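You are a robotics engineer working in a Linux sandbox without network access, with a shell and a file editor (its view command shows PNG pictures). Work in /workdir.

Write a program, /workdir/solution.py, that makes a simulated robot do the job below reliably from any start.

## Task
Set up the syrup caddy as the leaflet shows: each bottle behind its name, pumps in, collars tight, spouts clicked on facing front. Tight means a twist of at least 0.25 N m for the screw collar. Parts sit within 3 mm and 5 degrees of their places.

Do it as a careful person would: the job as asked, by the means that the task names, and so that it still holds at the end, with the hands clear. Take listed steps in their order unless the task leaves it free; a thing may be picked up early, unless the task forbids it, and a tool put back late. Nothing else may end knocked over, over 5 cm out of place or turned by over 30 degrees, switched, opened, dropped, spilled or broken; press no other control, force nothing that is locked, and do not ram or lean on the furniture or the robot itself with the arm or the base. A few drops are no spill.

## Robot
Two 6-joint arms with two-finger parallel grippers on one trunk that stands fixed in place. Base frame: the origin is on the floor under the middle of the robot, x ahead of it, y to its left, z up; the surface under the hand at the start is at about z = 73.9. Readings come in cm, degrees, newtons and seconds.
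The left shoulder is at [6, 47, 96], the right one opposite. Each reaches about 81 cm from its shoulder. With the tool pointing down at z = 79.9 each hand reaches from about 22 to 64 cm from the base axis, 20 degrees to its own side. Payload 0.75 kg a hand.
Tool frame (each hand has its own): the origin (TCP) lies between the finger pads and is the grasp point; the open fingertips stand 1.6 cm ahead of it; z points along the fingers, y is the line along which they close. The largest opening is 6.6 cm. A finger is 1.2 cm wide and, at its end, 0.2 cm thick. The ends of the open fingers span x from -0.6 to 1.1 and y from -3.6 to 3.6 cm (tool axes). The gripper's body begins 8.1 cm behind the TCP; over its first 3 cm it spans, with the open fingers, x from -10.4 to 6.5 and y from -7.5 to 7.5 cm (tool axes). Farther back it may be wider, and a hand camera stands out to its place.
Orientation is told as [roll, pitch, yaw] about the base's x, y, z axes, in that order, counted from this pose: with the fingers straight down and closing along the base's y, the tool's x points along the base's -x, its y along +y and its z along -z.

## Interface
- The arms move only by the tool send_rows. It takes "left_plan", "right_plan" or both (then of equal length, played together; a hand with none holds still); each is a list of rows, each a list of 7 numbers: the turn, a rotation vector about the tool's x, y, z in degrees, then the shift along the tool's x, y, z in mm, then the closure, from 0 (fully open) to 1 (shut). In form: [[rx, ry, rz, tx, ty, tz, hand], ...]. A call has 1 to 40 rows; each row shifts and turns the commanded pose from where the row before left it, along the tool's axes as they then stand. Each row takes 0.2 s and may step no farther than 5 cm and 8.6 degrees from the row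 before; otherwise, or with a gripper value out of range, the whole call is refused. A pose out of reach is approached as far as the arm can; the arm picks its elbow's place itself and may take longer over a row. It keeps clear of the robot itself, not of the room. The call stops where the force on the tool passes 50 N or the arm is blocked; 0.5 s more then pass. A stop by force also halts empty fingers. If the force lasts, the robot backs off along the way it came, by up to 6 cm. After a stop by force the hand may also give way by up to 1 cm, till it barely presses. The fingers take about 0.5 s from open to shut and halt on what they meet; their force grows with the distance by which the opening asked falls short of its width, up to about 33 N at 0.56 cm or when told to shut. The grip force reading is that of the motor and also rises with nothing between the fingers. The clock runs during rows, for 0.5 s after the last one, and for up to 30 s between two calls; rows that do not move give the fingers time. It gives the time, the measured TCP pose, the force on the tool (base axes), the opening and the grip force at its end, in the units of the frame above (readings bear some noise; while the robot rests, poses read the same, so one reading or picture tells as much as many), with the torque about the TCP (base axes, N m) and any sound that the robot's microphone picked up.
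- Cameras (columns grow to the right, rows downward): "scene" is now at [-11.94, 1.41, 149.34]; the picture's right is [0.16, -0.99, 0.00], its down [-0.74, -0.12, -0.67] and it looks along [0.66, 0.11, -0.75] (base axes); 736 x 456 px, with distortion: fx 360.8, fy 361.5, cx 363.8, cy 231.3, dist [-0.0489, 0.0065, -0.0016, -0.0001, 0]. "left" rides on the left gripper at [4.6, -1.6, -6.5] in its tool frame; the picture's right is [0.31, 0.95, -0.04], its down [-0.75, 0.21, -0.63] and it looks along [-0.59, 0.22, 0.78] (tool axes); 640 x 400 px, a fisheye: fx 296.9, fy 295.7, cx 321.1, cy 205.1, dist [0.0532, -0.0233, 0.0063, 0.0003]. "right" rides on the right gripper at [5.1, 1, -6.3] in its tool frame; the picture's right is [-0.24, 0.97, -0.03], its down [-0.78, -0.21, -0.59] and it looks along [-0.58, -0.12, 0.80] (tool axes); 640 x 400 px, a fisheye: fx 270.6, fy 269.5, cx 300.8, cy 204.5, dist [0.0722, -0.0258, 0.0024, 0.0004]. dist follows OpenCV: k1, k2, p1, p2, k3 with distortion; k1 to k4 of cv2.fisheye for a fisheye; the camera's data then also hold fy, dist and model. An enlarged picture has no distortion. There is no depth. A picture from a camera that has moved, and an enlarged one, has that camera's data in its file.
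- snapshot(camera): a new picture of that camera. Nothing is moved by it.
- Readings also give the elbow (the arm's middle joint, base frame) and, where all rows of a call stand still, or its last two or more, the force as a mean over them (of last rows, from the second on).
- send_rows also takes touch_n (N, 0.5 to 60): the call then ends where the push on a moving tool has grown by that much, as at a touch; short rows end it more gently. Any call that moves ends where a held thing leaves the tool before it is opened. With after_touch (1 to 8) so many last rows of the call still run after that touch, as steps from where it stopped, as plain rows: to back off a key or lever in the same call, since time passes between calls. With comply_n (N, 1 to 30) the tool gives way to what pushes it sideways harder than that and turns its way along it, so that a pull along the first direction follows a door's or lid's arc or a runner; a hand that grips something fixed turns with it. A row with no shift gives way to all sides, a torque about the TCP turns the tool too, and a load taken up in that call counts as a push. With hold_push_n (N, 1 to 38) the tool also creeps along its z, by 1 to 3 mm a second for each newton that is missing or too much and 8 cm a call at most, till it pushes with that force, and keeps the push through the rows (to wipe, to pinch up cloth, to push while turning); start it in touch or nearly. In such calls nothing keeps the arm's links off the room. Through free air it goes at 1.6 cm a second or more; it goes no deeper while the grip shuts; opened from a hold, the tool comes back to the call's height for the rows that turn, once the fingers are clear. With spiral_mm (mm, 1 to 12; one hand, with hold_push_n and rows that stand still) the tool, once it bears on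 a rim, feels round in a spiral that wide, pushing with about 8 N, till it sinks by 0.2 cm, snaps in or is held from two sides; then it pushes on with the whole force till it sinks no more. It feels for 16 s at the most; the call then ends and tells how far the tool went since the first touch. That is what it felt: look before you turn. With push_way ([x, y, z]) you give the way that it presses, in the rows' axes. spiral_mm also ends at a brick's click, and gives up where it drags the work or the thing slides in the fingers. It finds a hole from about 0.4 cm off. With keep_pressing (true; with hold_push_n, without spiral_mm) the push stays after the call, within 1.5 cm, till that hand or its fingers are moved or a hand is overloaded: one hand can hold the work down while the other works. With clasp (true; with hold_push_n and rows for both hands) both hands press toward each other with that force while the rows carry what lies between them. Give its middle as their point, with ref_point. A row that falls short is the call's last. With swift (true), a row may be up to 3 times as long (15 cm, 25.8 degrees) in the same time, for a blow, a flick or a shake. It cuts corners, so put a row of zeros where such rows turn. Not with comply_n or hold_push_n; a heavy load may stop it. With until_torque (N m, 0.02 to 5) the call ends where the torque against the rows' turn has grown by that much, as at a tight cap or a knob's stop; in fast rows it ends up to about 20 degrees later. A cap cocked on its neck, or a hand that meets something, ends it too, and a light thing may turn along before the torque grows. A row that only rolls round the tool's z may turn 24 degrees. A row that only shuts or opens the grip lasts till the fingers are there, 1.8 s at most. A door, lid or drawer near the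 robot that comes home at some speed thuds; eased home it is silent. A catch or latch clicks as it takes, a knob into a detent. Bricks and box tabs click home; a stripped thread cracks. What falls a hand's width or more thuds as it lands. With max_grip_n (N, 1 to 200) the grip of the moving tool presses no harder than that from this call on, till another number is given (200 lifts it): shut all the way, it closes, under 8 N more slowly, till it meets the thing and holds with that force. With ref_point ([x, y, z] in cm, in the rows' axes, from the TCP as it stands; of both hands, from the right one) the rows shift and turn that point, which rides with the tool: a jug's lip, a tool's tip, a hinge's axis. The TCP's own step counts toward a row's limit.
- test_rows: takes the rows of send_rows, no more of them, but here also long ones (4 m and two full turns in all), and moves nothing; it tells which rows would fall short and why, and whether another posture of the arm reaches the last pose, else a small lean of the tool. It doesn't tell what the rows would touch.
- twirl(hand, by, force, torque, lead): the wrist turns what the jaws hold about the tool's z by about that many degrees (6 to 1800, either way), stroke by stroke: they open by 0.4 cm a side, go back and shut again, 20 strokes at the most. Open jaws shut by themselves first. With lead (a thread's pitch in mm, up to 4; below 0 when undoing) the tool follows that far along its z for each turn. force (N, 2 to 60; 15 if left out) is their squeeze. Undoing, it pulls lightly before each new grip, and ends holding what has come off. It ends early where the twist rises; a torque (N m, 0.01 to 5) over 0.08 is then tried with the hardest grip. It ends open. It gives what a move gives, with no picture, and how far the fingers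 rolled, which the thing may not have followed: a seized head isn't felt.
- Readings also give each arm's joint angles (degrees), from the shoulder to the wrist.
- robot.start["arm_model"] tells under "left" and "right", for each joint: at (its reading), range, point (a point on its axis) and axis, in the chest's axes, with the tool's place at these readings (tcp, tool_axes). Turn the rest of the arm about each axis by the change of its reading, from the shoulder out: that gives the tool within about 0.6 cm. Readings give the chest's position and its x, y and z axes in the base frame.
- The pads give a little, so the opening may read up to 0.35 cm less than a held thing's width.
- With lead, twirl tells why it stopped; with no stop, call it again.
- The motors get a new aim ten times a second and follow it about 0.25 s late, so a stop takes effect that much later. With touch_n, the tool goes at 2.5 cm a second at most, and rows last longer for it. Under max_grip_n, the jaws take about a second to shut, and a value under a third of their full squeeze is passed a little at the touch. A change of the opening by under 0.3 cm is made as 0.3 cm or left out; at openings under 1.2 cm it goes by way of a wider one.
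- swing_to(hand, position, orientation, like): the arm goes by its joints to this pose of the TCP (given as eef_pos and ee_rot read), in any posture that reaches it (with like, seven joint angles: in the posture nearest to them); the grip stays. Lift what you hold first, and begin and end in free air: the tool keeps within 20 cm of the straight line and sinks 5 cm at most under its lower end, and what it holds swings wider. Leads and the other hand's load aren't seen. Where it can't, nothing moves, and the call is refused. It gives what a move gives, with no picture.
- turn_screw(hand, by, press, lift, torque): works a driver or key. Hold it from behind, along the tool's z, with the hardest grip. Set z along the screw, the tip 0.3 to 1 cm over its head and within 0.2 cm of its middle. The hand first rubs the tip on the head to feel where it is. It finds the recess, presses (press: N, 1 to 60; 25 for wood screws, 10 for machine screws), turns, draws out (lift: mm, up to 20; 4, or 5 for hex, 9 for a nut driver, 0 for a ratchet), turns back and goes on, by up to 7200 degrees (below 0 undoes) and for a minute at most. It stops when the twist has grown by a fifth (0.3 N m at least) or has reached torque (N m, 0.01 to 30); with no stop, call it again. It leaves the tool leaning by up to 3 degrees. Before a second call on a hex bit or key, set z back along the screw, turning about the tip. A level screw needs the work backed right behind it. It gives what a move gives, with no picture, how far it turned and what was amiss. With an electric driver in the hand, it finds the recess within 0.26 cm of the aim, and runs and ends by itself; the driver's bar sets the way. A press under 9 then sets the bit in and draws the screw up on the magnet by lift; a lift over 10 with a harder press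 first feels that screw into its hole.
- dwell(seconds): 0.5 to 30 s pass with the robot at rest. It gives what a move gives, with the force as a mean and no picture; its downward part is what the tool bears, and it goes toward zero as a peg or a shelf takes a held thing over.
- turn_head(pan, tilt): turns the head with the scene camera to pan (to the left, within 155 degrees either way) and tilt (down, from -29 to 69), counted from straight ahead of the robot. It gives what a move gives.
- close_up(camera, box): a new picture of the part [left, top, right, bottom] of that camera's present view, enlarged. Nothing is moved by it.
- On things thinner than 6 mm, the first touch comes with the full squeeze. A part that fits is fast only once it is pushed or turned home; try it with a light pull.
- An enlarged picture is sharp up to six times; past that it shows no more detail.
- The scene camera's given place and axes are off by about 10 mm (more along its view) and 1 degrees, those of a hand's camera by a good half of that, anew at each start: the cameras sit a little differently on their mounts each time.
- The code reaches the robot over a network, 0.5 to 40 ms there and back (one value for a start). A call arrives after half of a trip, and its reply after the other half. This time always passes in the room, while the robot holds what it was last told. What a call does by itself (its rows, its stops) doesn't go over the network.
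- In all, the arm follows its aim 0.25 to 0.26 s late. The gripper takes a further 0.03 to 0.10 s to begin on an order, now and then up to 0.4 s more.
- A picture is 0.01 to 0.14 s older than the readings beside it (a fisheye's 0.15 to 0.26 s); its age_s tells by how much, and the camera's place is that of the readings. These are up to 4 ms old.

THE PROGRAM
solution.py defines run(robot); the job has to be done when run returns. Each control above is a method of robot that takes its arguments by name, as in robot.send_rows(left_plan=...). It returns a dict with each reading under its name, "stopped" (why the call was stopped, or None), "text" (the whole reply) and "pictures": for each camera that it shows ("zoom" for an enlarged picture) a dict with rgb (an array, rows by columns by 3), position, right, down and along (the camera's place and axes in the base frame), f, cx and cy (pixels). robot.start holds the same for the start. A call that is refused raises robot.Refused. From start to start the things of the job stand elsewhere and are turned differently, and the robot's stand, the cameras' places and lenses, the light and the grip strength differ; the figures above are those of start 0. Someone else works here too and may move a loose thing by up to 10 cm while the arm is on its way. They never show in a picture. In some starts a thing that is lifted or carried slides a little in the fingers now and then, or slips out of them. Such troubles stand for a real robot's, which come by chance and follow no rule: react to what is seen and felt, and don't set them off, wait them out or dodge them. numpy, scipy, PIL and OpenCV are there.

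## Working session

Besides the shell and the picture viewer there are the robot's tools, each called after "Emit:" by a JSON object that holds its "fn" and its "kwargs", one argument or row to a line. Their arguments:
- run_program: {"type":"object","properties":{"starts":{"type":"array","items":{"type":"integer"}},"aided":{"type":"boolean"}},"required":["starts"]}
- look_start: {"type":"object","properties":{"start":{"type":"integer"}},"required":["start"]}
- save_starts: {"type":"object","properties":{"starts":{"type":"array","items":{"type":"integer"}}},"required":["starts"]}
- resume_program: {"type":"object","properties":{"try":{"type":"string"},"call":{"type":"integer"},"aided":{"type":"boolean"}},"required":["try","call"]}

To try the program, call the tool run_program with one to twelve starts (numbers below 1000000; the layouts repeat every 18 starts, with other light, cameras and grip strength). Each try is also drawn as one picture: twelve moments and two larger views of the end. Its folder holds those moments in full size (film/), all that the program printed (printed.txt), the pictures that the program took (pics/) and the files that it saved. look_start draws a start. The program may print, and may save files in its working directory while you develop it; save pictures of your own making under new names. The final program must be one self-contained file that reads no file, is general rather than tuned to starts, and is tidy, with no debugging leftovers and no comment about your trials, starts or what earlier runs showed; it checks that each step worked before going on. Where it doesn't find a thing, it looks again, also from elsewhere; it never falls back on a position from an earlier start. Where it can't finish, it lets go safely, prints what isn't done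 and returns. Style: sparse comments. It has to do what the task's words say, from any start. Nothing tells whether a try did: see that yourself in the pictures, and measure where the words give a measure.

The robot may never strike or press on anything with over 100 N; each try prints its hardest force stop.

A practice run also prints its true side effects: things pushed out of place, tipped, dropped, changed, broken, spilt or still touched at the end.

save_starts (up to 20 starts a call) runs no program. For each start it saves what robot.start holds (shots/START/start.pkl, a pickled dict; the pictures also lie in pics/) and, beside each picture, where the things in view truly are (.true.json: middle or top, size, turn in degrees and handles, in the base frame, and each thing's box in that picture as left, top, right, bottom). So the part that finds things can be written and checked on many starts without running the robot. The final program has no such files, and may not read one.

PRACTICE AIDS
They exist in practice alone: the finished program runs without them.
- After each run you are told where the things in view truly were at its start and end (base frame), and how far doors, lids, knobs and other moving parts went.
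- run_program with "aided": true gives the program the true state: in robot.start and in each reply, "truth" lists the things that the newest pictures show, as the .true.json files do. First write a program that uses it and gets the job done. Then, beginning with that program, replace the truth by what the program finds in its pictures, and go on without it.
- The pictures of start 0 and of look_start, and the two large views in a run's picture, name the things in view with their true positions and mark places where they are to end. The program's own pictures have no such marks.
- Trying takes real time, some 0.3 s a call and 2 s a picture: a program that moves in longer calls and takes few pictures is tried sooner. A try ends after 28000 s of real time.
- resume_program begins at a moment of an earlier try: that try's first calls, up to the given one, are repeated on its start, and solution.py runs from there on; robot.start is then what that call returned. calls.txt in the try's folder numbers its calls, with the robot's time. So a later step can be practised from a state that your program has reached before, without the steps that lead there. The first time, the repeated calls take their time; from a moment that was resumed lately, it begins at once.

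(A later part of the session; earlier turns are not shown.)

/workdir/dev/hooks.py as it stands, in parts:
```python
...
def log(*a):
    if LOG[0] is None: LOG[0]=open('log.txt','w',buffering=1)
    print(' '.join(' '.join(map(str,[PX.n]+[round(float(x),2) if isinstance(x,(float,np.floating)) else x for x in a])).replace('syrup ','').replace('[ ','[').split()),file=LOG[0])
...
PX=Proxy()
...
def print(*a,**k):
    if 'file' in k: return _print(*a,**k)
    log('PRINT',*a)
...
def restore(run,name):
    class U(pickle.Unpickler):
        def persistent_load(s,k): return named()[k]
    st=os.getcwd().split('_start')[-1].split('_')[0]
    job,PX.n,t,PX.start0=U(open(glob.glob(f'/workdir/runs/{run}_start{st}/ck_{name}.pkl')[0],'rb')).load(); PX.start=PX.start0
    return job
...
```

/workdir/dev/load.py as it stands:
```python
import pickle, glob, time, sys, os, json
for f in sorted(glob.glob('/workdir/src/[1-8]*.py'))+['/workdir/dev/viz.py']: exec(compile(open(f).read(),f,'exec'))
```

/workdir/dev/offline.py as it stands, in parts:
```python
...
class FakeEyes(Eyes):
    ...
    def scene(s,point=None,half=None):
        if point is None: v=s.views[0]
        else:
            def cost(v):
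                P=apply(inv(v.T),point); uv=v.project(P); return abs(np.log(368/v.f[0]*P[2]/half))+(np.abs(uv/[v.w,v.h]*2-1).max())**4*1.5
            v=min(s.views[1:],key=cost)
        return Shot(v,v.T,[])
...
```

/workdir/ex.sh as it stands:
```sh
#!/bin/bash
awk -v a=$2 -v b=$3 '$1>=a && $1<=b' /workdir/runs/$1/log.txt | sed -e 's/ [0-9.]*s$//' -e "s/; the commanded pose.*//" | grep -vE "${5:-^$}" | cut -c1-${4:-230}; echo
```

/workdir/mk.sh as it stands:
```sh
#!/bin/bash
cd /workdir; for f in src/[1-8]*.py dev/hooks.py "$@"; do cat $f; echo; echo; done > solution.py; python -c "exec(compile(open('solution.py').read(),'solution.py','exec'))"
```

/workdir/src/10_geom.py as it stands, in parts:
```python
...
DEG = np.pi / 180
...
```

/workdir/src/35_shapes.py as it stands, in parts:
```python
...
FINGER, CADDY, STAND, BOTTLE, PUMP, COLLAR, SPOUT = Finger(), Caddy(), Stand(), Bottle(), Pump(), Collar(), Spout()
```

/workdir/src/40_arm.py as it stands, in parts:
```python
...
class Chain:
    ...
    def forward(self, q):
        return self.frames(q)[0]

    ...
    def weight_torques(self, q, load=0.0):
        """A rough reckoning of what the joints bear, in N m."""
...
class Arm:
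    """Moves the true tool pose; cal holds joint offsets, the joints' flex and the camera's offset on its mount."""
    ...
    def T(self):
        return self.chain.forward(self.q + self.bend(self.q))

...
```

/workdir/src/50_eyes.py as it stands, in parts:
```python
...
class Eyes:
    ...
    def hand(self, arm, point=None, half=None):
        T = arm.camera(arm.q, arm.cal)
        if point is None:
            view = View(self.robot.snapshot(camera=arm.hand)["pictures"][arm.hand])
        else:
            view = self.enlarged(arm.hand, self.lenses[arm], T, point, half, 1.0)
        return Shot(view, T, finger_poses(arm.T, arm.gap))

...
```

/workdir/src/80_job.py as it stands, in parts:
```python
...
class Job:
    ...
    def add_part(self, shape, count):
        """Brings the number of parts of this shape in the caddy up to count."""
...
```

```bash
cd /workdir && tail -n +301 src/80*; cat src/90*; cat dev/hooks.py dev/main5.py dev/main6.py dev/slips.py dev/s1.py ed.py
```

```text
        part.T = arm.T @ self.held.grip
        height = np.ptp(part.shape.points @ part.T[2, :3])
        shot = eyes.hand(arm, self.world.core(part) - UP * (1 + below / 2), 4 + 0.37 * height + 0.4 * below)
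        pivot = arm.T @ pose(part.shape.pad)
        spread = np.array([0.3, 0.1, 0.3, 0.03, 0.08, 0.05])
        fit = eyes.measure([part], [shot], spread, {0: 0.5, 2: 0.6, 4: 0.1}, self.world.things, pivot)
        if fit.score < 0.55:
            swung = [pivot @ pose(R=turn([0, a * DEG, 0])) @ inv(pivot) @ part.T for a in range(-96, 97, 12)]
            wide = eyes.measure([part], [shot], 2 * spread, {0: 1, 2: 1, 4: 0.1}, self.world.things, pivot, swung, blur=4)
            fit = wide if wide.worth > fit.worth + 0.05 else fit
        if fit.score < 0.25 or arm.gap < 0.6:
            raise Trouble(f"the {part.shape.name} is not in the fingers as it should be")
        part.T, self.held.grip = fit.T, inv(arm.T) @ fit.T
        return shot

    def carry(self, end, rise):
        arm, part = self.held.arm, self.held.part
        part.T = arm.T @ self.held.grip
        arm.move(*self.planner.route(arm, part, up(self.held.tool_for(end), rise)), speed=2.2 if arm.load else 3.2)

    def lower(self, end, rise, past=0.2):
        """Lowers the held part, which is free down to rise; tells whether it came all the way."""
        arm, goal = self.held.arm, self.held.tool_for(end)
        heights = np.r_[rise + RUN_UP * np.array([0.67, 0.33]), np.linspace(rise, -past, min(int(rise / 0.9), 5) + 2)]
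        for height, miss in zip(heights, arm.glide(up(goal, height) for height in heights)):
            if height < rise and miss[2] + min(height, 0) > 0.5:
                return False
        return True

    def set_down(self, end):
        arm, part = self.held.arm, self.held.part
        rise = self.planner.lift(Thing(part.shape, end)) - 1 if lean_of(end) < 20 else 2.0
        self.carry(end, rise + RUN_UP)
        self.see_held()
        arm.move(up(self.held.tool_for(end), rise + RUN_UP), speed=1.5)
        self.lower(end, rise, 0.1)
        part.T = arm.T @ self.held.grip
        self.let_go(arm, part.shape.opening)
        self.world.things.remove(part)

    def put_on(self, k, seat):
        """Lines the held part up with what is seen of its seat and lowers it there."""
        arm, part, eyes = self.held.arm, self.held.part, self.eyes
        shape, stack = part.shape, self.stacks[k]
        rise, lowest = shape.rise * eyes.size, UP * shape.points[:, 2].min() * eyes.size
        under = stack[-2:][::-1] or [self.world.caddy]
        self.carry(seat, rise + RUN_UP)
        for aside in (0, 0, 0.15, -0.15):
            shot = self.see_held(4.0)
            fit = eyes.measure(under, [shot], [0.25, 0.25, 0.05, 0, 0, 0.02], {0: 0.7, 1: 0.7}, self.world.things)
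            if fit.seen < 0.12:
                fit.move = np.eye(4)
            elif fit.score < 0.27:
                raise Trouble(f"the seat of the {shape.name} is not where it was seen")
            end = shifted(fit.move @ seat, aside * unit(arm.T[:3, 0] * [1, 1, 0]))
            above = up(self.held.tool_for(end), rise + RUN_UP)
            arm.move(above, speed=1)
            arm.settle(above, 0.15, apply(self.held.grip, lowest), tries=2)
            arm.heard = ""
            if self.lower(end, rise):
                break
            arm.move(above, speed=1)
        else:
            raise Trouble(f"the {shape.name} does not go on")
        if shape is SPOUT:
            self.click(k)
        for thing in stack:
            thing.T = fit.move @ thing.T
        part.T = end
        self.let_go(arm, shape.opening + 0.5)
        self.seated(part, k, eyes.hand(arm, self.world.core(part), 6))

    def seated(self, part, k, shot):
        """Adds the part to the pocket's stack if the picture shows it on its seat."""
        seat = self.seat(part.shape, k)
        guesses = [seat @ pose(R=R) for R in (SPOUT.upright if part.shape is SPOUT else [np.eye(3)])]
        others = [t for t in self.world.things if t is not part]
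        fit = self.eyes.measure([Thing(part.shape, seat)], [shot], [0.15, 0.15, 0.3, 0.005, 0.005, 0.1],
                                {0: 0.3, 1: 0.3, 2: 1.5, 5: 0.1}, others, guesses=guesses, blur=4)
        if fit.score > 0.38 and fit.seen > 0.25 and norm(fit.T[:3, 3] - seat[:3, 3]) < 0.7:
            part.T = seat if part.shape is PUMP else fit.T
            self.stacks[k].append(part)
            self.world.things = others + [part]

    def placed(self, shape):
        return sum(len(stack) > ORDER.index(shape) for stack in self.stacks)

    def add_part(self, shape, count):
        """Brings the number of parts of this shape in the caddy up to count."""
        arms = self.arms if shape is BOTTLE else self.arms[::-1]
        for _ in range(5):
            self.survey(shape)
            if self.placed(shape) < count:
                self.handle(arms, sorted(self.loose(shape), key=lambda t: (lean_of(t.T) > 30, t.at[0])))
            if self.placed(shape) >= count:
                return
        raise Trouble(f"no {shape.name} has come onto its seat")

    def survey(self, shape):
        """With the hands out of the way, finds the caddy and the parts that are still to go on."""
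        self.clear_hands()
        self.follow_caddy()
        self.take_stock(*([BOTTLE] if shape is BOTTLE else [STAND] + ORDER[ORDER.index(shape):]))
        for k, stack in enumerate(self.stacks):
            if self.missing(shape) and len(stack) == ORDER.index(shape):
                seat = self.seat(shape, k)
                self.seated(Thing(shape, seat), k, self.eyes.scene(apply(seat, shape.core), 16))
        if self.missing(shape) and not self.loose(shape):
            self.search_by_hand(shape)
            if not self.loose(shape):
                raise Trouble(f"no {shape.name} is to be seen")

    def handle(self, arms, parts):
        """Puts one of the parts on; if none can go there as it lies, lays the first one better."""
        for part in parts:
            k = self.pocket_for(part)
            able = arms[:1] if part.shape is SPOUT else arms
            _, arm, hold, end = self.planner.choose(able, part, self.ends(part.shape, k), self.stacks[k])
            if arm:
                self.take(arm, part, hold)
                return self.put_on(k, end)
        _, arm, hold, end = self.planner.regrip(arms, parts[0])
        self.take(arm, parts[0], hold)
        return self.set_down(end)

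    def ends(self, shape, k):
        seats = [self.seat(shape, k) @ pose(R=about_z(yaw)) for yaw in shape.turns]
        return lambda hold: [(seat.copy(), abs(slant_of(hold) - shape.slant) / 100) for seat in seats
                             if slant_of(hold) < shape.most_slant + 1]

    # Fastening

    def grip_from_above(self, part, T):
        arm = self.right
        if norm(arm.T[:3, 3] - T[:3, 3]) > 8 or norm(turn_of(arm.T[:3, :3] @ T[:3, :3].T)) > 50 * DEG:
            self.go_over(arm, T)
        arm.closure = 1 - (part.shape.opening + 0.4) / 6.6
        arm.move(up(T, 3.5), speed=1.5)
        if any(norm(miss) > 0.7 for miss in arm.glide([up(T, 2.3), up(T, 1.1), T])):
            raise Trouble(f"something is in the way of the fingers at the {part.shape.name}")
        arm.settle(T, 0.09, tries=3)

    def thread_left(self, k):
        """How far the collar stands above the end of its thread."""
        return self.stacks[k][2].at[2] - self.seat(COLLAR, k)[2, 3] + THREAD_TRAVEL * self.eyes.size

    def see_collar(self, collar):
        fit = self.eyes.measure([collar], [self.eyes.hand(self.right, collar.at, 6)], [0.15, 0.15, 0.5, 0.02, 0.02, 0],
                                {0: 0.4, 1: 0.4, 2: 1.2}, self.world.things, blur=4)
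        if fit.score < 0.35:
            raise Trouble("the collar is not to be seen on its bottle")
        collar.T = fit.T

    def spin(self, collar, by):
        arm = self.right
        self.grip_from_above(collar, pose(collar.at + UP * 1.7, tool(arm.heading(collar.at))))
        arm.read(self.robot.twirl(hand=arm.hand, by=by, lead=4 if by > 0 else -4))
        collar.T = up(collar.T, -0.4 * by / 360)
        arm.swing(arm.q)
        self.let_go(arm, 5.5)
        self.see_collar(collar)

    def wring(self, k):
        """Turns a collar in slow strokes, bearing down so that the caddy stays put; tells whether it took the full twist."""
        arm, collar, firm = self.right, self.stacks[k][2], False
        T = pose(collar.at + UP * (1.7 - self.thread_left(k) / 2), tool(arm.heading(collar.at) + 60))
        self.grip_from_above(collar, T)
        for _ in range(6):
            arm.jaws(0)
            if abs(arm.gap - COLLAR.width * self.eyes.size) > 0.35:
                raise Trouble("the fingers missed the collar")
            q = arm.q.copy()
            arm.press(q, 18, collar.at)
            if not arm.roll(120, until_torque=0.2):
                for i, newtons in enumerate(np.linspace(20, 32, 12)):
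                    arm.press(np.r_[q[:5], arm.aim[5]], newtons, collar.at)
                    arm.roll(2 if i else 5, rest=4)
                    firm = -arm.moment @ arm.told[:3, 2] > TWIST - 0.007 * i
                    if firm:
                        break
            arm.swing(np.r_[q[:5], arm.q[5]])
            arm.jaws(5.0)
            if firm:
                break
            arm.move(T)
            arm.settle(T, 0.09, tries=3)
        self.let_go(arm, 5.5)
        self.see_collar(collar)
        return firm

    def tighten(self, k):
        """Screws a collar down; one that binds before the end of its thread is eased back."""
        bottle, pump, collar = self.stacks[k]
        if self.right.parked:
            self.follow_caddy()
        for _ in range(3):
            if self.thread_left(k) > 0.6:
                self.spin(collar, 400)
            if self.wring(k):
                if self.thread_left(k) < 0.5:
                    bottle.T[:2, 3] = pump.T[:2, 3] = collar.at[:2]
                    self.tight.add(k)
                    return
                self.spin(collar, -150)
        raise Trouble("the collar is not yet tight")

    def click(self, k):
        arm = self.right
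        q, point = arm.q.copy(), apply(arm.T, SPOUT.pad)
        for newtons in (12, 19, 26, 32, 38, 44):
            if "snap" not in arm.heard and arm.force[2] < 41:
                arm.press(q, newtons, point)
        if "snap" in arm.heard:
            self.clicked.add(k)

    def face_front(self, k):
        """Looks at a spout; turns it to the front and presses it home if need be."""
        arm, spout, eyes = self.right, self.stacks[k][3], self.eyes
        if arm.parked:
            self.follow_caddy()
        for _ in range(4):
            arm.closure = 0.0
            self.go_over(arm, pose(spout.at + UP * 6.5, tool(yaw_of(self.world.caddy.T) + 30)))
            guesses = [pose(spout.at, about_z(yaw_of(spout.T) + yaw)) for yaw in range(0, 360, 15)]
            fit = eyes.measure([spout], [eyes.hand(arm, self.world.core(spout), 6)], [0.2, 0.2, 0.15, 0, 0, 0.1],
                               {0: 0.5, 1: 0.5, 5: 0.15}, self.world.things, guesses=guesses, blur=4)
            if fit.score < 0.35:
                raise Trouble("the spout is not to be seen on its pump")
            spout.T = fit.T
            askew = wrap(yaw_of(self.seat(SPOUT, k)) - yaw_of(spout.T))
            if abs(askew) < 2 and k in self.clicked:
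                self.facing.add(k)
                return
            self.facing.clear()
            grips = [spout.T @ pose(SPOUT.core * eyes.size - R @ SPOUT.pad, R) for R in map(tool, (180, 205, 155, 0))]
            turns = [pose(spout.at, about_z(a)) @ pose(-spout.at) for a in np.linspace(0, askew, 8)]
            grip = max(grips, key=lambda T: min(arm.ease(*[move @ T for move in turns]), 15))
            self.grip_from_above(spout, grip)
            arm.heard = ""
            arm.jaws(0)
            arm.move(*[move @ grip for move in turns], speed=1)
            if k not in self.clicked:
                self.click(k)
            spout.T = turns[-1] @ spout.T
            self.let_go(arm, 5)
        raise Trouble("the spout does not click on facing front")

    # The whole job

    def work(self):
        self.persist(self.open_eyes, tries=2)
        self.persist(self.fetch_caddy, tries=4)
        self.calibrate_arms()
        self.persist(self.read_names, tries=3)
        self.assemble()

    def assemble(self):
        for shape, count in itertools.product(ORDER, (1, 2, 3)):
            self.fit_on(shape, count)
        for k in (0, 1, 2) * 4:
            if k not in self.facing:
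                self.persist(self.face_front, k, tries=3)

    def fit_on(self, shape, count):
        if self.placed(shape) < count:
            self.persist(self.add_part, shape, count)
        for k, stack in enumerate(self.stacks):
            if len(stack) == 3 and k not in self.tight:
                self.persist(self.tighten, k, tries=3)

    def undone(self):
        counts = {"bottles not in the caddy": self.placed(BOTTLE), "pumps not in": self.placed(PUMP),
                  "collars not tight": len(self.tight), "spouts not clicked on facing front": len(self.facing)}
        return [f"{3 - count} {what}" for what, count in counts.items() if count < 3]


class Held:
    def __init__(self, arm, part):
        self.arm, self.part, self.origin, self.grip = arm, part, part.T.copy(), inv(arm.T) @ part.T

    def tool_for(self, T):
        return T @ inv(self.grip)
def run(robot):
    job = Job(robot)
    try:
        job.work()
    except Trouble as trouble:
        print(f"Cannot go on: {trouble}")
    finally:
        job.clear_hands()
    print("Not done: " + ", ".join(job.undone()) if job.undone() else "The caddy is set up.")
import sys, pickle, time, traceback, os, glob, json
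exec(open('/workdir/dev/viz.py').read())
np.set_printoptions(precision=2,suppress=True,linewidth=220)
LOG=[None]
def log(*a):
    if LOG[0] is None: LOG[0]=open('log.txt','w',buffering=1)
    print(' '.join(' '.join(map(str,[PX.n]+[round(float(x),2) if isinstance(x,(float,np.floating)) else x for x in a])).replace('syrup ','').replace('[ ','[').split()),file=LOG[0])
class Proxy:
    time=0; n=0; truth=[]; last=None; echo=False
    def bind(s,r): s.r=r; s.start=r.start; s.Refused=r.Refused; s.truth=r.start.get('truth',[])
    def __getattr__(s,name):
        f=getattr(s.r,name)
        def call(**k):
            s.n+=1
            try: r=f(**k)
            except s.Refused as e: log('REFUSED',name,e); raise
            s.truth=r.get('truth',s.truth); s.last=r; s.time=r.get('time_s',s.time)
            odd={a:b for a,b in r.items() if not a.startswith(('left_','right_','chest','head pan','left joints allow','right joints allow','stopped in','stops so far')) and a not in('truth','text','pictures','time_s') and b is not None}
            if odd and name not in('snapshot','close_up'): log(name,odd)
            return r
        return call
PX=Proxy()
NAMES={'Caddy':'caddy','Stand':'stand','Bottle':'bottle','Pump':'syrup pump','Collar':'collar','Spout':'spout'}
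def true_pose(t):
    n=t['name']; s=max(t['size'])/{'caddy':24.2,'stand':22,'bottle':11.6,'pump':13.3,'collar':3.5,'spout':5.8}[n.split()[-1]]
    T=pose([*t['centre'][:2],t['foot_top_z'][0]],about_z(t['yaw']))
    if 'spout' in n: T=T@pose(R=about_z(-90))@pose([-1.5*s,0,0])
    if n.endswith('pump'): T=T@pose([0,0,9.8*s])
    if 'caddy' in n or 'stand' in n: T=T@pose(R=about_z(90))
    return T
def show(T): return f'{T[:3,3]} yaw {yaw_of(T):.1f} lean {lean_of(T):.1f}'
def vs(thing,T=None):
    T=thing.T if T is None else T
    c=[t for t in things(PX.truth,NAMES.get(type(thing.shape).__name__,'?')) if 'size' in t]
    if not c: return show(T)
    t=min(c,key=lambda t:norm(true_pose(t)[:3,3]-T[:3,3])); U=true_pose(t)
    return show(T)+f' | true {U[:3,3]} yaw {yaw_of(U):.0f} tilt {t["tilt"]}'
_shot=Shot.__init__
def shot_init(s,*a,**k): _shot(s,*a,**k); s.n=PX.n
Shot.__init__=shot_init
_measure=Eyes.measure
KEEP=[]; QUIET=[0]; BENCH=[]
def measure(self,ths,shots,*a,**k):
    t0=time.process_time(); f=_measure(self,ths,shots,*a,**k)
    if not QUIET[0] and PX.truth: BENCH.append(dumps((sys._getframe(1).f_code.co_name,self.size,ths,shots,a,k,[t for t in things(PX.truth,NAMES.get(type(ths[0].shape).__name__,'?')) if 'size' in t])))
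    if not QUIET[0]: log('  see',sys._getframe(1).f_code.co_name,ths[0].shape.name,len(ths),[s.n for s in shots],f'sc {f.score:.2f} seen {f.seen:.2f} x',f.x[:3],(f.x[3:]/DEG).round(1),vs(ths[0],f.T),f'{time.process_time()-t0:.1f}s')
    for s in shots if not QUIET[0] else []:
        S=[(s.view,t.shape,s.back@f.move@t.T@scaled(self.size),1) for t in ths]+[(s.view,FINGER,s.back@F,0) for F in s.fingers]
        S+=[(s.view,t.shape,s.back@t.T@scaled(self.size),0) for t in k.get('screens',()) if t not in ths]
        KEEP.append((s.n,[(type(q[1]).__name__,q[2],q[3]) for q in S]))
    return f
Eyes.measure=measure
def traced(cls,name,quiet=False,after=None,before=None):
    f=getattr(cls,name)
    @functools.wraps(f)
    def g(self,*a,**k):
        t0=time.process_time()
        if before: log(name.upper(),*before(self,*a))
        QUIET[0]+=quiet
        try: r=f(self,*a,**k)
        finally: QUIET[0]-=quiet
        if after: log(' ',name,*after(self,r,*a),f'{time.process_time()-t0:.1f}s')
        return r
    setattr(cls,name,g)
def keep_thing(w,t,shot): KEEP.append((shot.n,[(type(t.shape).__name__,shot.back@t.T@scaled(w.eyes.size),1)])); return shot.n
traced(World,'scan',True,lambda s,r,shape,n,rests,wide,c:[shape.name,len(r),'of',n,'rests',len(rests),'pic',wide.n])
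traced(World,'confirm',True,lambda s,r,t,shot:[t.shape.name,r,vs(t),keep_thing(s,t,shot)])
traced(World,'refresh',True,lambda s,r,ts:[len(ts),'lost',[(t.shape.name,t.at) for t in ts if t not in s.things]])
traced(World,'syrup_colour',after=lambda s,r,b:[r]); traced(World,'name_colours',after=lambda s,r:r)
traced(Planner,'choose',after=lambda s,r,arms,part,*a:[r[0]]+([r[1].hand,'slant',slant_of(r[2]),'pick',slant_of(part.T@r[2]),'place',slant_of(r[3]@r[2]),show(r[3])] if r[1] else []))
traced(Planner,'route',after=lambda s,r,*a:[len(r),[T[:3,3].round().astype(int).tolist() for T in r[::4]]])
traced(Planner,'drag',after=lambda s,r:[show(T) for T in (r[len(r)//2],r[-1])])
traced(Eyes,'calibrate',after=lambda s,r:[s.size,s.table,show(r)])
traced(Arm,'jaws',after=lambda s,r,g:[g,s.gap])
traced(Arm,'press',after=lambda s,r,q,n,p:[n,s.force,s.moment,s.T[:3,3]])
traced(Arm,'settle',after=lambda s,r,g,*a:[(s.T-g)[:3,3]])
traced(Job,'lower',after=lambda s,r,end,*a:[r,(s.held.arm.T@s.held.grip-end)[:3,3],s.held.arm.force])
traced(Job,'wring',after=lambda s,r,k:[r,s.thread_left(k),'caddy',[t['yaw']+90 for t in PX.truth if 'caddy' in t['name']]])
traced(Arm,'roll',after=lambda s,r,d:[d,r,s.q[5]/DEG,-s.moment@s.told[:3,2],s.force[2],s.T[2,3]])
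traced(Job,'add_part',before=lambda s,sh,n:[sh.name,n,'t',PX.time])
for n_ in('fetch_caddy','sight_caddy','take','put_on','set_down','tighten','face_front','search_by_hand'): traced(Job,n_,before=lambda s,*a:[x for x in a if isinstance(x,int)])
_glide=Arm.glide
def glide(s,poses,**k):
    out=[]
    try:
        for m in _glide(s,poses,**k): out.append((m*100).round().astype(int).tolist()); yield m
    finally: log('  glide',str(out).replace(',',''))
Arm.glide=glide
_print=print
def print(*a,**k):
    if 'file' in k: return _print(*a,**k)
    log('PRINT',*a)
def verdict(job):
    job.eyes.scene(); T=[t for t in PX.truth if 'centre' in t]; C=true_pose(things(T,'caddy')[0]); s=max(things(T,'caddy')[0]['size'])/24.2; out=[]
    for n in('bottle','syrup pump','collar','spout'):
        row=[]
        for t in sorted(things(T,n),key=lambda t:t['centre'][1]):
            U=inv(C)@true_pose(t); p=U[:3,3]; row.append(f"{t['name'][:4] if n=='bottle' else ''}({p[0]:.1f} {wrap(p[1],7.82*s):.1f} z{p[2]/s:.2f} y{wrap(yaw_of(U)+180,{'bottle':90,'spout':360}.get(n,1e-3)):.0f} t{t['tilt']})")
        out.append(n[-6:]+' '+' '.join(row))
    log('VERDICT',show(C),' | '.join(out))
def named():
    g={k:v for k,v in globals().items() if isinstance(v,Shape) or (isinstance(v,type) and v.__module__==Shape.__module__)}; g['PX']=PX; return g
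View.__getstate__=lambda v:{k:x for k,x in v.__dict__.items() if k not in('rgb','smooth','fields','usable')}
def dumps(x):
    import io
    ids={id(v):k for k,v in named().items()}
    class P(pickle.Pickler):
        def persistent_id(s,o): return ids.get(id(o))
    f=io.BytesIO(); P(f).dump(x); return f.getvalue()
def loads(b):
    import io
    N=named()
    class U(pickle.Unpickler):
        def persistent_load(s,k): return N[k]
    return U(io.BytesIO(b)).load()
def checkpoint(job,name):
    open(f'ck_{name}.pkl','wb').write(dumps((job,PX.n,PX.last['time_s'] if 'time_s' in PX.last else None,PX.start0)))
    log('CHECKPOINT',name)
def restore(run,name):
    class U(pickle.Unpickler):
        def persistent_load(s,k): return named()[k]
    st=os.getcwd().split('_start')[-1].split('_')[0]
    job,PX.n,t,PX.start0=U(open(glob.glob(f'/workdir/runs/{run}_start{st}/ck_{name}.pkl')[0],'rb')).load(); PX.start=PX.start0
    return job
def run(robot):
    PX.bind(robot); PX.start0={k:v for k,v in robot.start.items() if k!='pictures'}
    t0=time.time()
    try: main(PX)
    except Exception: log(traceback.format_exc())
    pickle.dump(KEEP,open('fits.pkl','wb')); pickle.dump(BENCH,open('bench.pkl','wb'))
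    log('END real',time.time()-t0,'cpu',time.process_time())
_fit_on=Job.fit_on
def fit_on(self,shape,count):
    if self.placed(shape)<count: checkpoint(self,f'{shape.name}{count}')
    _fit_on(self,shape,count)
Job.fit_on=fit_on
def main(robot):
    job = Job(robot)
    try: job.work()
    except Trouble as t: log('GAVE UP',t)
    finally:
        job.clear_hands(); checkpoint(job,'end'); log('UNDONE',job.undone())
        if PX.truth: verdict(job)
def main(robot):
    job=Job(robot); job.open_eyes(); job.eyes.scene(); a={t['name']:t for t in PX.truth if 'yaw' in t}
    job.persist(job.fetch_caddy,tries=3); job.eyes.scene()
    log('PRINT caddy',[(t['name'],t['centre'],t['yaw']+90) for t in PX.truth if 'caddy' in t['name']],[(t['name'],np.subtract(t['centre'],a[t['name']]['centre']),t['yaw']-a[t['name']]['yaw']) for t in PX.truth if t['name'] in ('pump stand','bottle board') and t['name'] in a])
SLIPS={}
def start_no(): return int(os.getcwd().split('_start')[-1].split('_')[0])
_carry=Job.carry
CARRIED={}
def carry(self,end,rise):
    arm,part=self.held.arm,self.held.part; name=part.shape.name; CARRIED[name]=CARRIED.get(name,0)+1
    share=SLIPS.get(start_no(),{}).get((name,CARRIED[name]))
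    if share is None: return _carry(self,end,rise)
    part.T=arm.T@self.held.grip; r=self.planner.route(arm,part,up(self.held.tool_for(end),rise)); n=int(share*len(r))
    if n: arm.move(*r[:n],speed=2.5)
    log('PRINT FORCED SLIP',name,show(arm.T@self.held.grip)); arm.jaws(arm.gap+1); arm.send([],rest=2); arm.jaws(0); self.eyes.scene()
    log('PRINT now',[(t['centre'],t['tilt']) for t in things(PX.truth,NAMES[type(part.shape).__name__]) if 'size' in t])
    raise Trouble('the held thing left the tool')
Job.carry=carry
SLIPS.update({101:{('bottle',1):0.0,('bottle',3):0.5,('collar',1):0.0,('spout',1):0.0},102:{('bottle',2):0.8,('collar',2):0.3},103:{('bottle',1):1.0,('spout',2):0.3},
104:{('pump',1):0.0},105:{('pump',2):0.4},106:{('pump',3):0.9},107:{('collar',1):0.6,('spout',1):0.6},108:{('collar',3):0.95,('spout',3):0.95},109:{('pump',1):0.6,('spout',1):0.8}})
def sub(f,a,b,n=1):
    p='/workdir/'+f; s=open(p).read(); assert s.count(a)>=1,(f,a); assert n==0 or s.count(a)==n,(f,a,s.count(a)); open(p,'w').write(s.replace(a,b))
def method(f,name,new):
    import re
    p='/workdir/'+f; s=open(p).read(); m=re.search(r'    def '+name+r'\(.*?(?=\n\n    def |\n\n    # |\n\n    @|\n\n\nclass |\n\n\ndef |\n*\Z)',s,re.S); assert m,name
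    open(p,'w').write(s[:m.start()]+new.strip('\n')+s[m.end():])
```

```bash
cd /workdir && ./ex.sh 023_start108 165 200 330; sed -n 180,196p runs/023_start108/calls.txt | cut -c1-300; ls runs/023_start108 runs/023_start108/film
```

```text
167 glide [[3 2 -16] [11 2 0] [0 1 -8] [-16 -7 2] [-4 1 0] [3 -3 -1] [-4 4 -2] [-1 -4 5] [0 -1 15]]
167 lower True [0.04 -0.03 -0.05] [0. -0.3 -1.2]
169 jaws 5.0 5.03
171 see seated bottle 1 [171] sc 0.63 seen 0.86 x [0.09 -0.04 -0.08] [0.1 0.2 0.1] [31.07 1.64 74.74] yaw 179.8 lean 0.2 | true [30.9 1.3 74.9] yaw -90 tilt 0
171 CHECKPOINT bottle2
171 ADD_PART bottle 2 t 257.1
175 see caddy_shift caddy 2 [175] sc 0.78 seen 0.93 x [-0. 0. 0.] [0. 0. 0.1] [30.98 -6.66 73.79] yaw -0.2 lean 0.0 | true [30.8 -6.9 73.9] yaw 0 tilt 0
176 refresh 2 lost []
177 syrup_colour [68.68 41.4 28.64]
177 choose 0.89 left slant 35.0 pick 34.15 place 35.0 [30.94 -14.99 74.82] yaw -0.3 lean 0.0
177 TAKE
181 see take bottle 1 [181] sc 0.64 seen 0.98 x [-0.21 -0.22 -0. ] [-0.3 -0.2 0. ] [49.9 31.95 74.37] yaw 54.5 lean 0.8 | true [49.8 31.8 74.7] yaw 54 tilt 0
185 glide [[14 -6 18] [-1 8 -2] [-3 6 0]]
185 settle [-0.03 0.06 0. ]
186 jaws 0 2.63
188 see see_held bottle 1 [188] sc 0.52 seen 0.92 x [-0.02 0.03 -0.06] [0.1 -0.1 0.2] [49.69 32.06 77.04] yaw 54.1 lean 1.1 | true [49.6 31.9 77.2] yaw 54 tilt 1
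188 see see_held bottle 1 [188] sc 0.52 seen 0.92 x [-0.02 0.04 -0.06] [0.2 -0.1 0.2] [49.69 32.05 77.04] yaw 54.1 lean 1.1 | true [49.6 31.9 77.2] yaw 54 tilt 1
188 PUT_ON 0
188 route 30 [[50, 32, 92], [50, 32, 101], [50, 23, 101], [45, 14, 101], [41, 5, 101], [36, -4, 101], [32, -12, 101], [31, -15, 96]]
189 send_rows {'stopped': 'stopped in row 40 (left hand): the arm was blocked
190 PRINT add_part: the left arm was stopped: stopped in row 40 (left hand): the arm was blocked
191 SET_DOWN
191 route 24 [[31, -12, 96], [35, -3, 96], [39, 5, 96], [42, 14, 96], [46, 23, 96], [50, 32, 96]]
192 send_rows {'stopped': 'stopped in row 7 (left hand): the arm was blocked
194 send_rows {'stopped': "stopped in row 3 (left hand): the force on the tool changed by as much as was asked
197 jaws 4.24 4.25

180 272.8 s send_rows
181 272.9 s close_up
182 275.0 s send_rows
183 276.5 s send_rows
184 278.0 s send_rows
185 279.6 s send_rows
186 280.5 s send_rows
187 282.6 s send_rows
188 282.7 s close_up
189 293.0 s send_rows
190 293.7 s swing_to
191 296.5 s send_rows
192 303.2 s send_rows
193 303.9 s swing_to
194 305.7 s send_rows
195 306.4 s swing_to
196 307.6 s send_rows
runs/023_start108:
bench.pkl
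calls.txt
ck_bottle1.pkl
ck_bottle2.pkl
ck_bottle3.pkl
ck_end.pkl
film
film.png
fits.pkl
log.txt
pics
printed.txt
solution.py

runs/023_start108/film:
00_0s.png
01_28s.png
02_72s.png
03_109s.png
04_183s.png
05_264s.png
06_417s.png
07_591s.png
08_740s.png
09_874s.png
10_1085s.png
11_1203s.png
```

```bash
cd /workdir && grep -E "^(189|192|194) send" runs/023_start108/log.txt | cut -c1-900; cat runs/023_start108/printed.txt | tail -20 | cut -c1-400; ls runs/023_start108/pics | sed -n 1,200p | tr '\n' ' ' | cut -c1-1500; cat dev/offline.py; cat t2.py | head -40
```

```text
189 send_rows {'stopped': 'stopped in row 40 (left hand): the arm was blocked; the commanded pose is now the measured one'}
192 send_rows {'stopped': 'stopped in row 7 (left hand): the arm was blocked; the commanded pose is now the measured one'}
194 send_rows {'stopped': "stopped in row 3 (left hand): the force on the tool changed by as much as was asked; the commanded pose now lies on the row's line, as far along as the tool got"}
000_left.json 000_left.png 000_right.json 000_right.png 000_scene.json 000_scene.png 008_scene.json 008_scene.png 010_left.json 010_left.png 012_right.json 012_right.png 013_zoom.json 013_zoom.png 014_zoom.json 014_zoom.png 015_zoom.json 015_zoom.png 016_zoom.json 016_zoom.png 017_zoom.json 017_zoom.png 019_zoom.json 019_zoom.png 020_zoom.json 020_zoom.png 021_zoom.json 021_zoom.png 022_zoom.json 022_zoom.png 023_zoom.json 023_zoom.png 024_zoom.json 024_zoom.png 026_zoom.json 026_zoom.png 027_zoom.json 027_zoom.png 033_right.json 033_right.png 037_right.json 037_right.png 040_right.json 040_right.png 046_zoom.json 046_zoom.png 047_scene.json 047_scene.png 052_right.json 052_right.png 086_zoom.json 086_zoom.png 092_left.json 092_left.png 096_left.json 096_left.png 100_left.json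 100_left.png 103_left.json 103_left.png 107_left.json 107_left.png 110_left.json 110_left.png 115_zoom.json 115_zoom.png 121_right.json 121_right.png 125_right.json 125_right.png 128_right.json 128_right.png 132_right.json 132_right.png 136_right.json 136_right.png 139_right.json 139_right.png 144_zoom.json 144_zoom.png 145_zoom.json 145_zoom.png 146_zoom.json 146_zoom.png 147_zoom.json 147_zoom.png 148_zoom.json 148_zoom.png 149_zoom.json 149_zoom.png 150_zoom.json 150_zoom.png 151_zoom.json 151_zoom.png 152_zoom.json 152_zoom.png 153_zoom.json 153_zoom.png 154_zoom.json 154_zoom.png 155_zoom.json 155_zoom.png 156_zoom.json 156_zoom.png 157_zoom.json 157_zoom.png 158_zoom.json 158_zoom.png 160_zoom.jso
exec(open('/workdir/dev/load.py').read())
src=open('/workdir/dev/hooks.py').read()
exec(src[src.index('NAMES='):src.index('def vs(')])
class FakeEyes(Eyes):
    def __init__(s,pics,truth):
        s.views=[View(p) for p in pics]; s.arms=[]; c=things(truth,'caddy')[0]; s.size=max(c['size'])/24.2; s.table=c['foot_top_z'][0]
    def scene(s,point=None,half=None):
        if point is None: v=s.views[0]
        else:
            def cost(v):
                P=apply(inv(v.T),point); uv=v.project(P); return abs(np.log(368/v.f[0]*P[2]/half))+(np.abs(uv/[v.w,v.h]*2-1).max())**4*1.5
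            v=min(s.views[1:],key=cost)
        return Shot(v,v.T,[])
def datasets():
    for st in range(4):
        D=pickle.load(open(f'/workdir/runs/005_start{st}/data.pkl','rb')); yield st,[D[k] for k in('scene','caddy','bottles','pumps','tray','wideL','wideR')],D['truth']
    for st in(4,5,7,9):
        E=pickle.load(open(f'/workdir/runs/007_start{st}/data.pkl','rb')); E=E['out'] if isinstance(E,dict) else E; yield st,[e['pic'] for e in E[:7]],E[0]['truth']
class FakeRobot:
    def __init__(s,st): s.start=pickle.load(open(f'/workdir/shots/{st}/start.pkl','rb'))
def fake_job(st,pics,truth):
    job=Job(FakeRobot(st)); E=job.eyes=FakeEyes(pics,truth); W=job.world=World(E); job.planner=Planner(W)
    W.caddy=job.find(CADDY,0); job.take_stock(STAND,*ORDER); return job
exec(open('dev/offline.py').read())
np.set_printoptions(precision=1)
for st,pics,truth in datasets():
    if st not in(1,4): continue
    job=fake_job(st,pics,truth); W,P,E=job.world,job.planner,job.eyes
    t0=time.time(); way=P.drag(); print(st,'drag',W.caddy.at,round(yaw_of(W.caddy.T)),[(T[:2,3],round(yaw_of(T))) for T in way],round(time.time()-t0,1))
    job.read_names(); print(job.syrups,W.name_colours())
    free=W.free_table(); W.free_table=lambda:free
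    W.caddy.T=way[1]
    for shape in ORDER:
      for _ in range(3):
        part=sorted(job.loose(shape),key=lambda t:t.at[0])[0]; k=job.pocket_for(part); t0=time.time()
        v,arm,hold,end=P.choose(job.arms if shape is BOTTLE else job.arms[::-1],part,job.ends(shape,k),job.stacks[k]); t1=time.time()
        G=part.T@hold; arm.q=arm.solve(up(G,P.lift(part))); p0=part.at.copy(); part.T=up(part.T,P.lift(part))
        r=P.route(arm,part,up(end@hold,shape.rise+1.8))
        print(shape.name,k,p0[:2],round(v,2),arm.hand,round(slant_of(hold)),'yaws',round(yaw_of(G[:3,:3]@DOWN_TOOL)),round(yaw_of((end@hold)[:3,:3]@DOWN_TOOL)),f'{t1-t0:.1f}s {time.time()-t1:.1f}s',*[T[:3,3].round().astype(int) for T in r[::4]])
        part.T=end; job.stacks[k].append(part)
    if 0:
      for shape in ORDER:
        for i,rest in enumerate(shape.fallen):
          out=[]; t0=time.time()
          for R in rest[::6]:
            part=Thing(shape,pose([42,15 if shape is BOTTLE else -24,0] if shape is BOTTLE else [33,-34,0],R)); part.T[2,3]=E.table-(shape.points@R[2]).min()*E.size; W.things.append(part)
            arms=job.arms if shape is BOTTLE else job.arms[::-1]
            v,arm,hold,end=P.choose(arms,part,job.ends(shape,1),job.stacks[1]); how='direct'
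            if not arm:
                how='regrip'
                try: v,arm,hold,end=P.regrip(arms,part)
                except Trouble: how='NONE'
            out.append(how+(f' {v:.1f} {arm.hand[0]} a{slant_of(hold):.0f} p{slant_of(part.T@hold):.0f} e{lean_of(end):.0f}' if arm else '')); W.things.remove(part)
          print(shape.name,round(lean_of(R)),out,f'{time.time()-t0:.0f}s')
```

```bash
cd /workdir && cat > dev/main6.py <<'E'
def main(robot):
    job=restore('023','bottle2')
    _swing=Arm.swing
    def swing(s,q):
        if sys._getframe(1).f_code.co_name=='send':
            log('STOP q',s.q/DEG,'aim',s.aim/DEG,'T',s.T[:3,3],'F',s.force,s.moment,'tq',s.chain.weight_torques(s.q,s.load),PX.last['left_elbow']); job.eyes.scene(); job.eyes.hand(s)
            raise SystemError
        _swing(s,q)
    Arm.swing=swing
    _plan=Arm.plan
    def plan(s,poses,speed):
        r=_plan(s,poses,speed)
        if len(r)>30:
            for i,q in enumerate(r): log('row',i+1,(q/DEG).round(1),s.chain.forward(q)[:3,3],s.chain.weight_torques(q,s.load)[1])
        return r
    Arm.plan=plan
    job.add_part(BOTTLE,2)
E
./mk.sh dev/main6.py; python - <<'E'
import pickle
s=pickle.load(open('/workdir/shots/0/start.pkl','rb')); print(s['arm_model']['left'])
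E
```

```text
{'at': [55.64, 33.44, 0.0, 55.74, 0.02, 91.82, 55.26], 'range': [[-175.0, 175.0], [-104.0, 70.0], [0.0, 0.0], [2.0, 178.0], [-175.0, 175.0], [-105.0, 126.0], [-175.0, 175.0]], 'point': [[6.0, 47.0, -4.8], [6.0, 47.0, 0.0], [6.0, 47.0, 0.0], [18.13, 29.25, 21.75], [29.42, 12.74, 22.04], [35.07, 4.49, 22.18], [34.96, 4.64, 11.71]], 'axis': [[0.0, 0.0, -1.0], [0.8255, 0.5644, 0.0], [0.0, 0.0, 0.0], [0.8255, 0.5644, 0.0], [-0.5644, 0.8254, -0.0143], [0.8255, 0.5644, -0.0004], [0.0102, -0.0142, 0.9998]], 'slides': [False, False, False, False, False, False, False], 'tcp': [34.87, 4.77, 2.21], 'tool_axes': [[-0.9999, 0.0058, 0.0095], [0.0059, 0.9999, 0.0142], [-0.0094, 0.0142, -0.9999]]}
```

Emit:
{"fn": "resume_program", "kwargs": {
  "try": "023_start108",
  "call": 171,
  "aided": true
}}

```text
start 108: the program ran to its end; ended at 322 s after 36 calls; force stops 0; side effects: none; picture: runs/024_start108/film.png
truly, at the start (base frame, cm): syrup caddy middle [51.6, -4.4, 76.5], turned -90.0 degrees; melon syrup bottle middle [49.7, 23.1, 80.9], turned -85.0 degrees; syrup pump middle [60.3, -24.0, 82.4], turned 9.0 degrees; rose syrup bottle middle [52.0, 15.7, 80.9], turned 84.0 degrees; syrup pump middle [61.4, -30.4, 82.4], turned -93.0 degrees; palm sugar syrup bottle middle [49.8, 31.8, 80.9], turned 54.0 degrees; syrup pump middle [62.4, -36.7, 82.4], turned -59.0 degrees; screw collar middle [55.1, -26.0, 75.6], turned -57.0 degrees; pump spout middle [47.2, -27.7, 76.1], turned -94.0 degrees; screw collar middle [55.2, -32.9, 75.6], turned 162.0 degrees; pump spout middle [47.6, -31.8, 76.1], turned 105.0 degrees; screw collar middle [56.9, -38.8, 75.6], turned 49.0 degrees; pump spout middle [47.1, -39.8, 76.1], turned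 30.0 degrees; pump stand middle [54.4, -31.5, 79.8], turned -80.0 degrees; bottle board middle [51.5, 23.9, 74.5], turned -78.0 degrees
truly, at the end (base frame, cm): syrup caddy middle [30.9, -7.0, 76.5], turned -90.0 degrees; melon syrup bottle middle [30.9, 1.3, 81.1], turned -90.0 degrees; syrup pump middle [60.3, -24.0, 82.4], turned 9.0 degrees; rose syrup bottle middle [52.0, 15.7, 80.9], turned 84.0 degrees; syrup pump middle [61.4, -30.4, 82.4], turned -93.0 degrees; palm sugar syrup bottle middle [30.9, -15.4, 81.1], turned 0.0 degrees; syrup pump middle [62.4, -36.7, 82.4], turned -59.0 degrees; screw collar middle [55.1, -26.0, 75.6], turned -57.0 degrees; pump spout middle [47.2, -27.7, 76.1], turned -94.0 degrees; screw collar middle [55.2, -32.9, 75.6], turned 162.0 degrees; pump spout middle [47.6, -31.8, 76.1], turned 105.0 degrees; screw collar middle [56.9, -38.8, 75.6], turned 49.0 degrees; pump spout middle [47.1, -39.8, 76.1], turned 30.0 degrees; pump stand middle [54.4, -31.5, 79.8], turned -80.0 degrees
```

```bash
cd /workdir && ./ex.sh 024_start108 170 230 200 'row [0-9] |row [12][0-9] '
```

```text
171 ADD_PART bottle 2 t 0
175 see caddy_shift caddy 2 [175] sc 0.77 seen 0.93 x [-0. 0. 0.] [0. 0. 0.] [30.98 -6.66 73.79] yaw -0.2 lean 0.0 | true [30.8 -6.9 73.9] yaw 0 tilt 0
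176 refresh 2 lost []
177 syrup_colour [67.88 40.68 26.46]
177 choose 0.89 left slant 35.0 pick 34.18 place 35.0 [30.94 -14.99 74.82] yaw -0.3 lean 0.0
177 TAKE
181 see take bottle 1 [181] sc 0.64 seen 0.98 x [-0.28 -0.22 -0.05] [-0.4 -0. 0.2] [49.82 31.93 74.32] yaw 54.7 lean 0.9 | true [49.8 31.8 74.7] yaw 54 tilt 0
185 glide [[0 -9 7] [5 7 1] [6 -3 7]]
185 settle [0.06 -0.03 0.07]
186 jaws 0 2.64
188 see see_held bottle 1 [188] sc 0.52 seen 0.93 x [-0.13 -0. -0.05] [-0.2 -0.1 -0.1] [49.7 32. 76.94] yaw 54.6 lean 1.3 | true [49.7 31.9 77.1] yaw 55 tilt 1
188 see see_held bottle 1 [188] sc 0.51 seen 0.94 x [-0.13 -0. -0.05] [-0.3 -0.1 -0.1] [49.7 32. 76.94] yaw 54.6 lean 1.2 | true [49.7 31.9 77.1] yaw 55 tilt 1
188 PUT_ON 0
188 route 30 [[50, 32, 92], [50, 32, 101], [50, 23, 101], [45, 14, 101], [41, 5, 101], [36, -4, 101], [32, -13, 101], [31, -15, 96]]
188 row 30 [70.2 42.3 40.5 -15. 68.5 36.3] [32.23 -11.43 101.04] 10.86
188 row 31 [70.7 44.7 36.1 -14.4 70.2 35. ] [31.8 -12.32 101.05] 11.02
188 row 32 [71.1 47. 31.7 -13.9 72. 33.8] [31.44 -13.07 101.06] 11.15
188 row 33 [71.4 49.3 27.4 -13.5 73.9 32.9] [31.21 -13.63 101.08] 11.27
188 row 34 [71.6 51.6 23. -13.1 75.8 31.9] [30.99 -14.08 101.09] 11.36
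188 row 35 [71.8 53.2 20.1 -12.9 77. 31.3] [30.79 -14.4 100.99] 11.43
188 row 36 [71.8 52. 23.2 -13. 75.1 31.7] [30.81 -14.4 100.56] 11.4
188 row 37 [71.7 50.8 26.3 -13. 73.2 32.2] [30.81 -14.36 100.12] 11.37
188 row 38 [71.7 49.7 30.2 -13.2 70.5 32.8] [30.82 -14.33 99.28] 11.34
188 row 39 [71.7 48.6 34.5 -13.4 67.3 33.5] [30.84 -14.3 98.11] 11.32
188 row 40 [71.6 47.8 38.9 -13.6 63.8 34.2] [30.87 -14.27 96.57] 11.29
188 row 41 [71.5 47.5 42.7 -13.9 60.3 34.9] [30.9 -14.24 94.95] 11.28
188 row 42 [71.5 47.3 44.8 -14.1 58.2 35.4] [30.93 -14.22 94. ] 11.27
188 row 43 [71.4 47.3 45.7 -14.2 57.3 35.6] [30.94 -14.21 93.55] 11.27
188 row 44 [71.4 47.3 46. -14.3 57. 35.6] [30.94 -14.21 93.44] 11.27
191 see see_held bottle 1 [191] sc 0.56 seen 0.93 x [0. -0.06 -0.23] [0.2 2.9 1.2] [30.66 -14.01 79.21] yaw -1.8 lean 4.7 | true [30.7 -14.7 78.8] yaw -2 tilt 5
191 see put_on caddy 1 [191] sc 0.66 seen 0.14 x [0.11 -0.08 0.04] [0. 0. -0.2] [31.09 -6.75 73.83] yaw -0.5 lean 0.0 | true [30.8 -6.9 73.9] yaw 0 tilt 0
194 settle [-0.32 0.14 -3.25]
203 glide [[-14 13 -296] [-19 14 -278] [-18 22 -258] [-17 12 -198] [-16 11 -134] [-7 9 -102] [-3 5 -46] [3 7 21] [13 -9 39]]
203 lower True [0.22 -0.2 0.2 ] [-1.1 -1.9 3.5]
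205 jaws 5.0 5.03
207 see seated bottle 1 [207] sc 0.57 seen 0.86 x [0.18 -0.16 -0.02] [-0. 0.1 0.3] [31.11 -15.15 74.8 ] yaw -180.0 lean 0.1 | true [30.9 -15.4 74.9] yaw 0 tilt 0
207 END real 67.83 cpu 3.31
```

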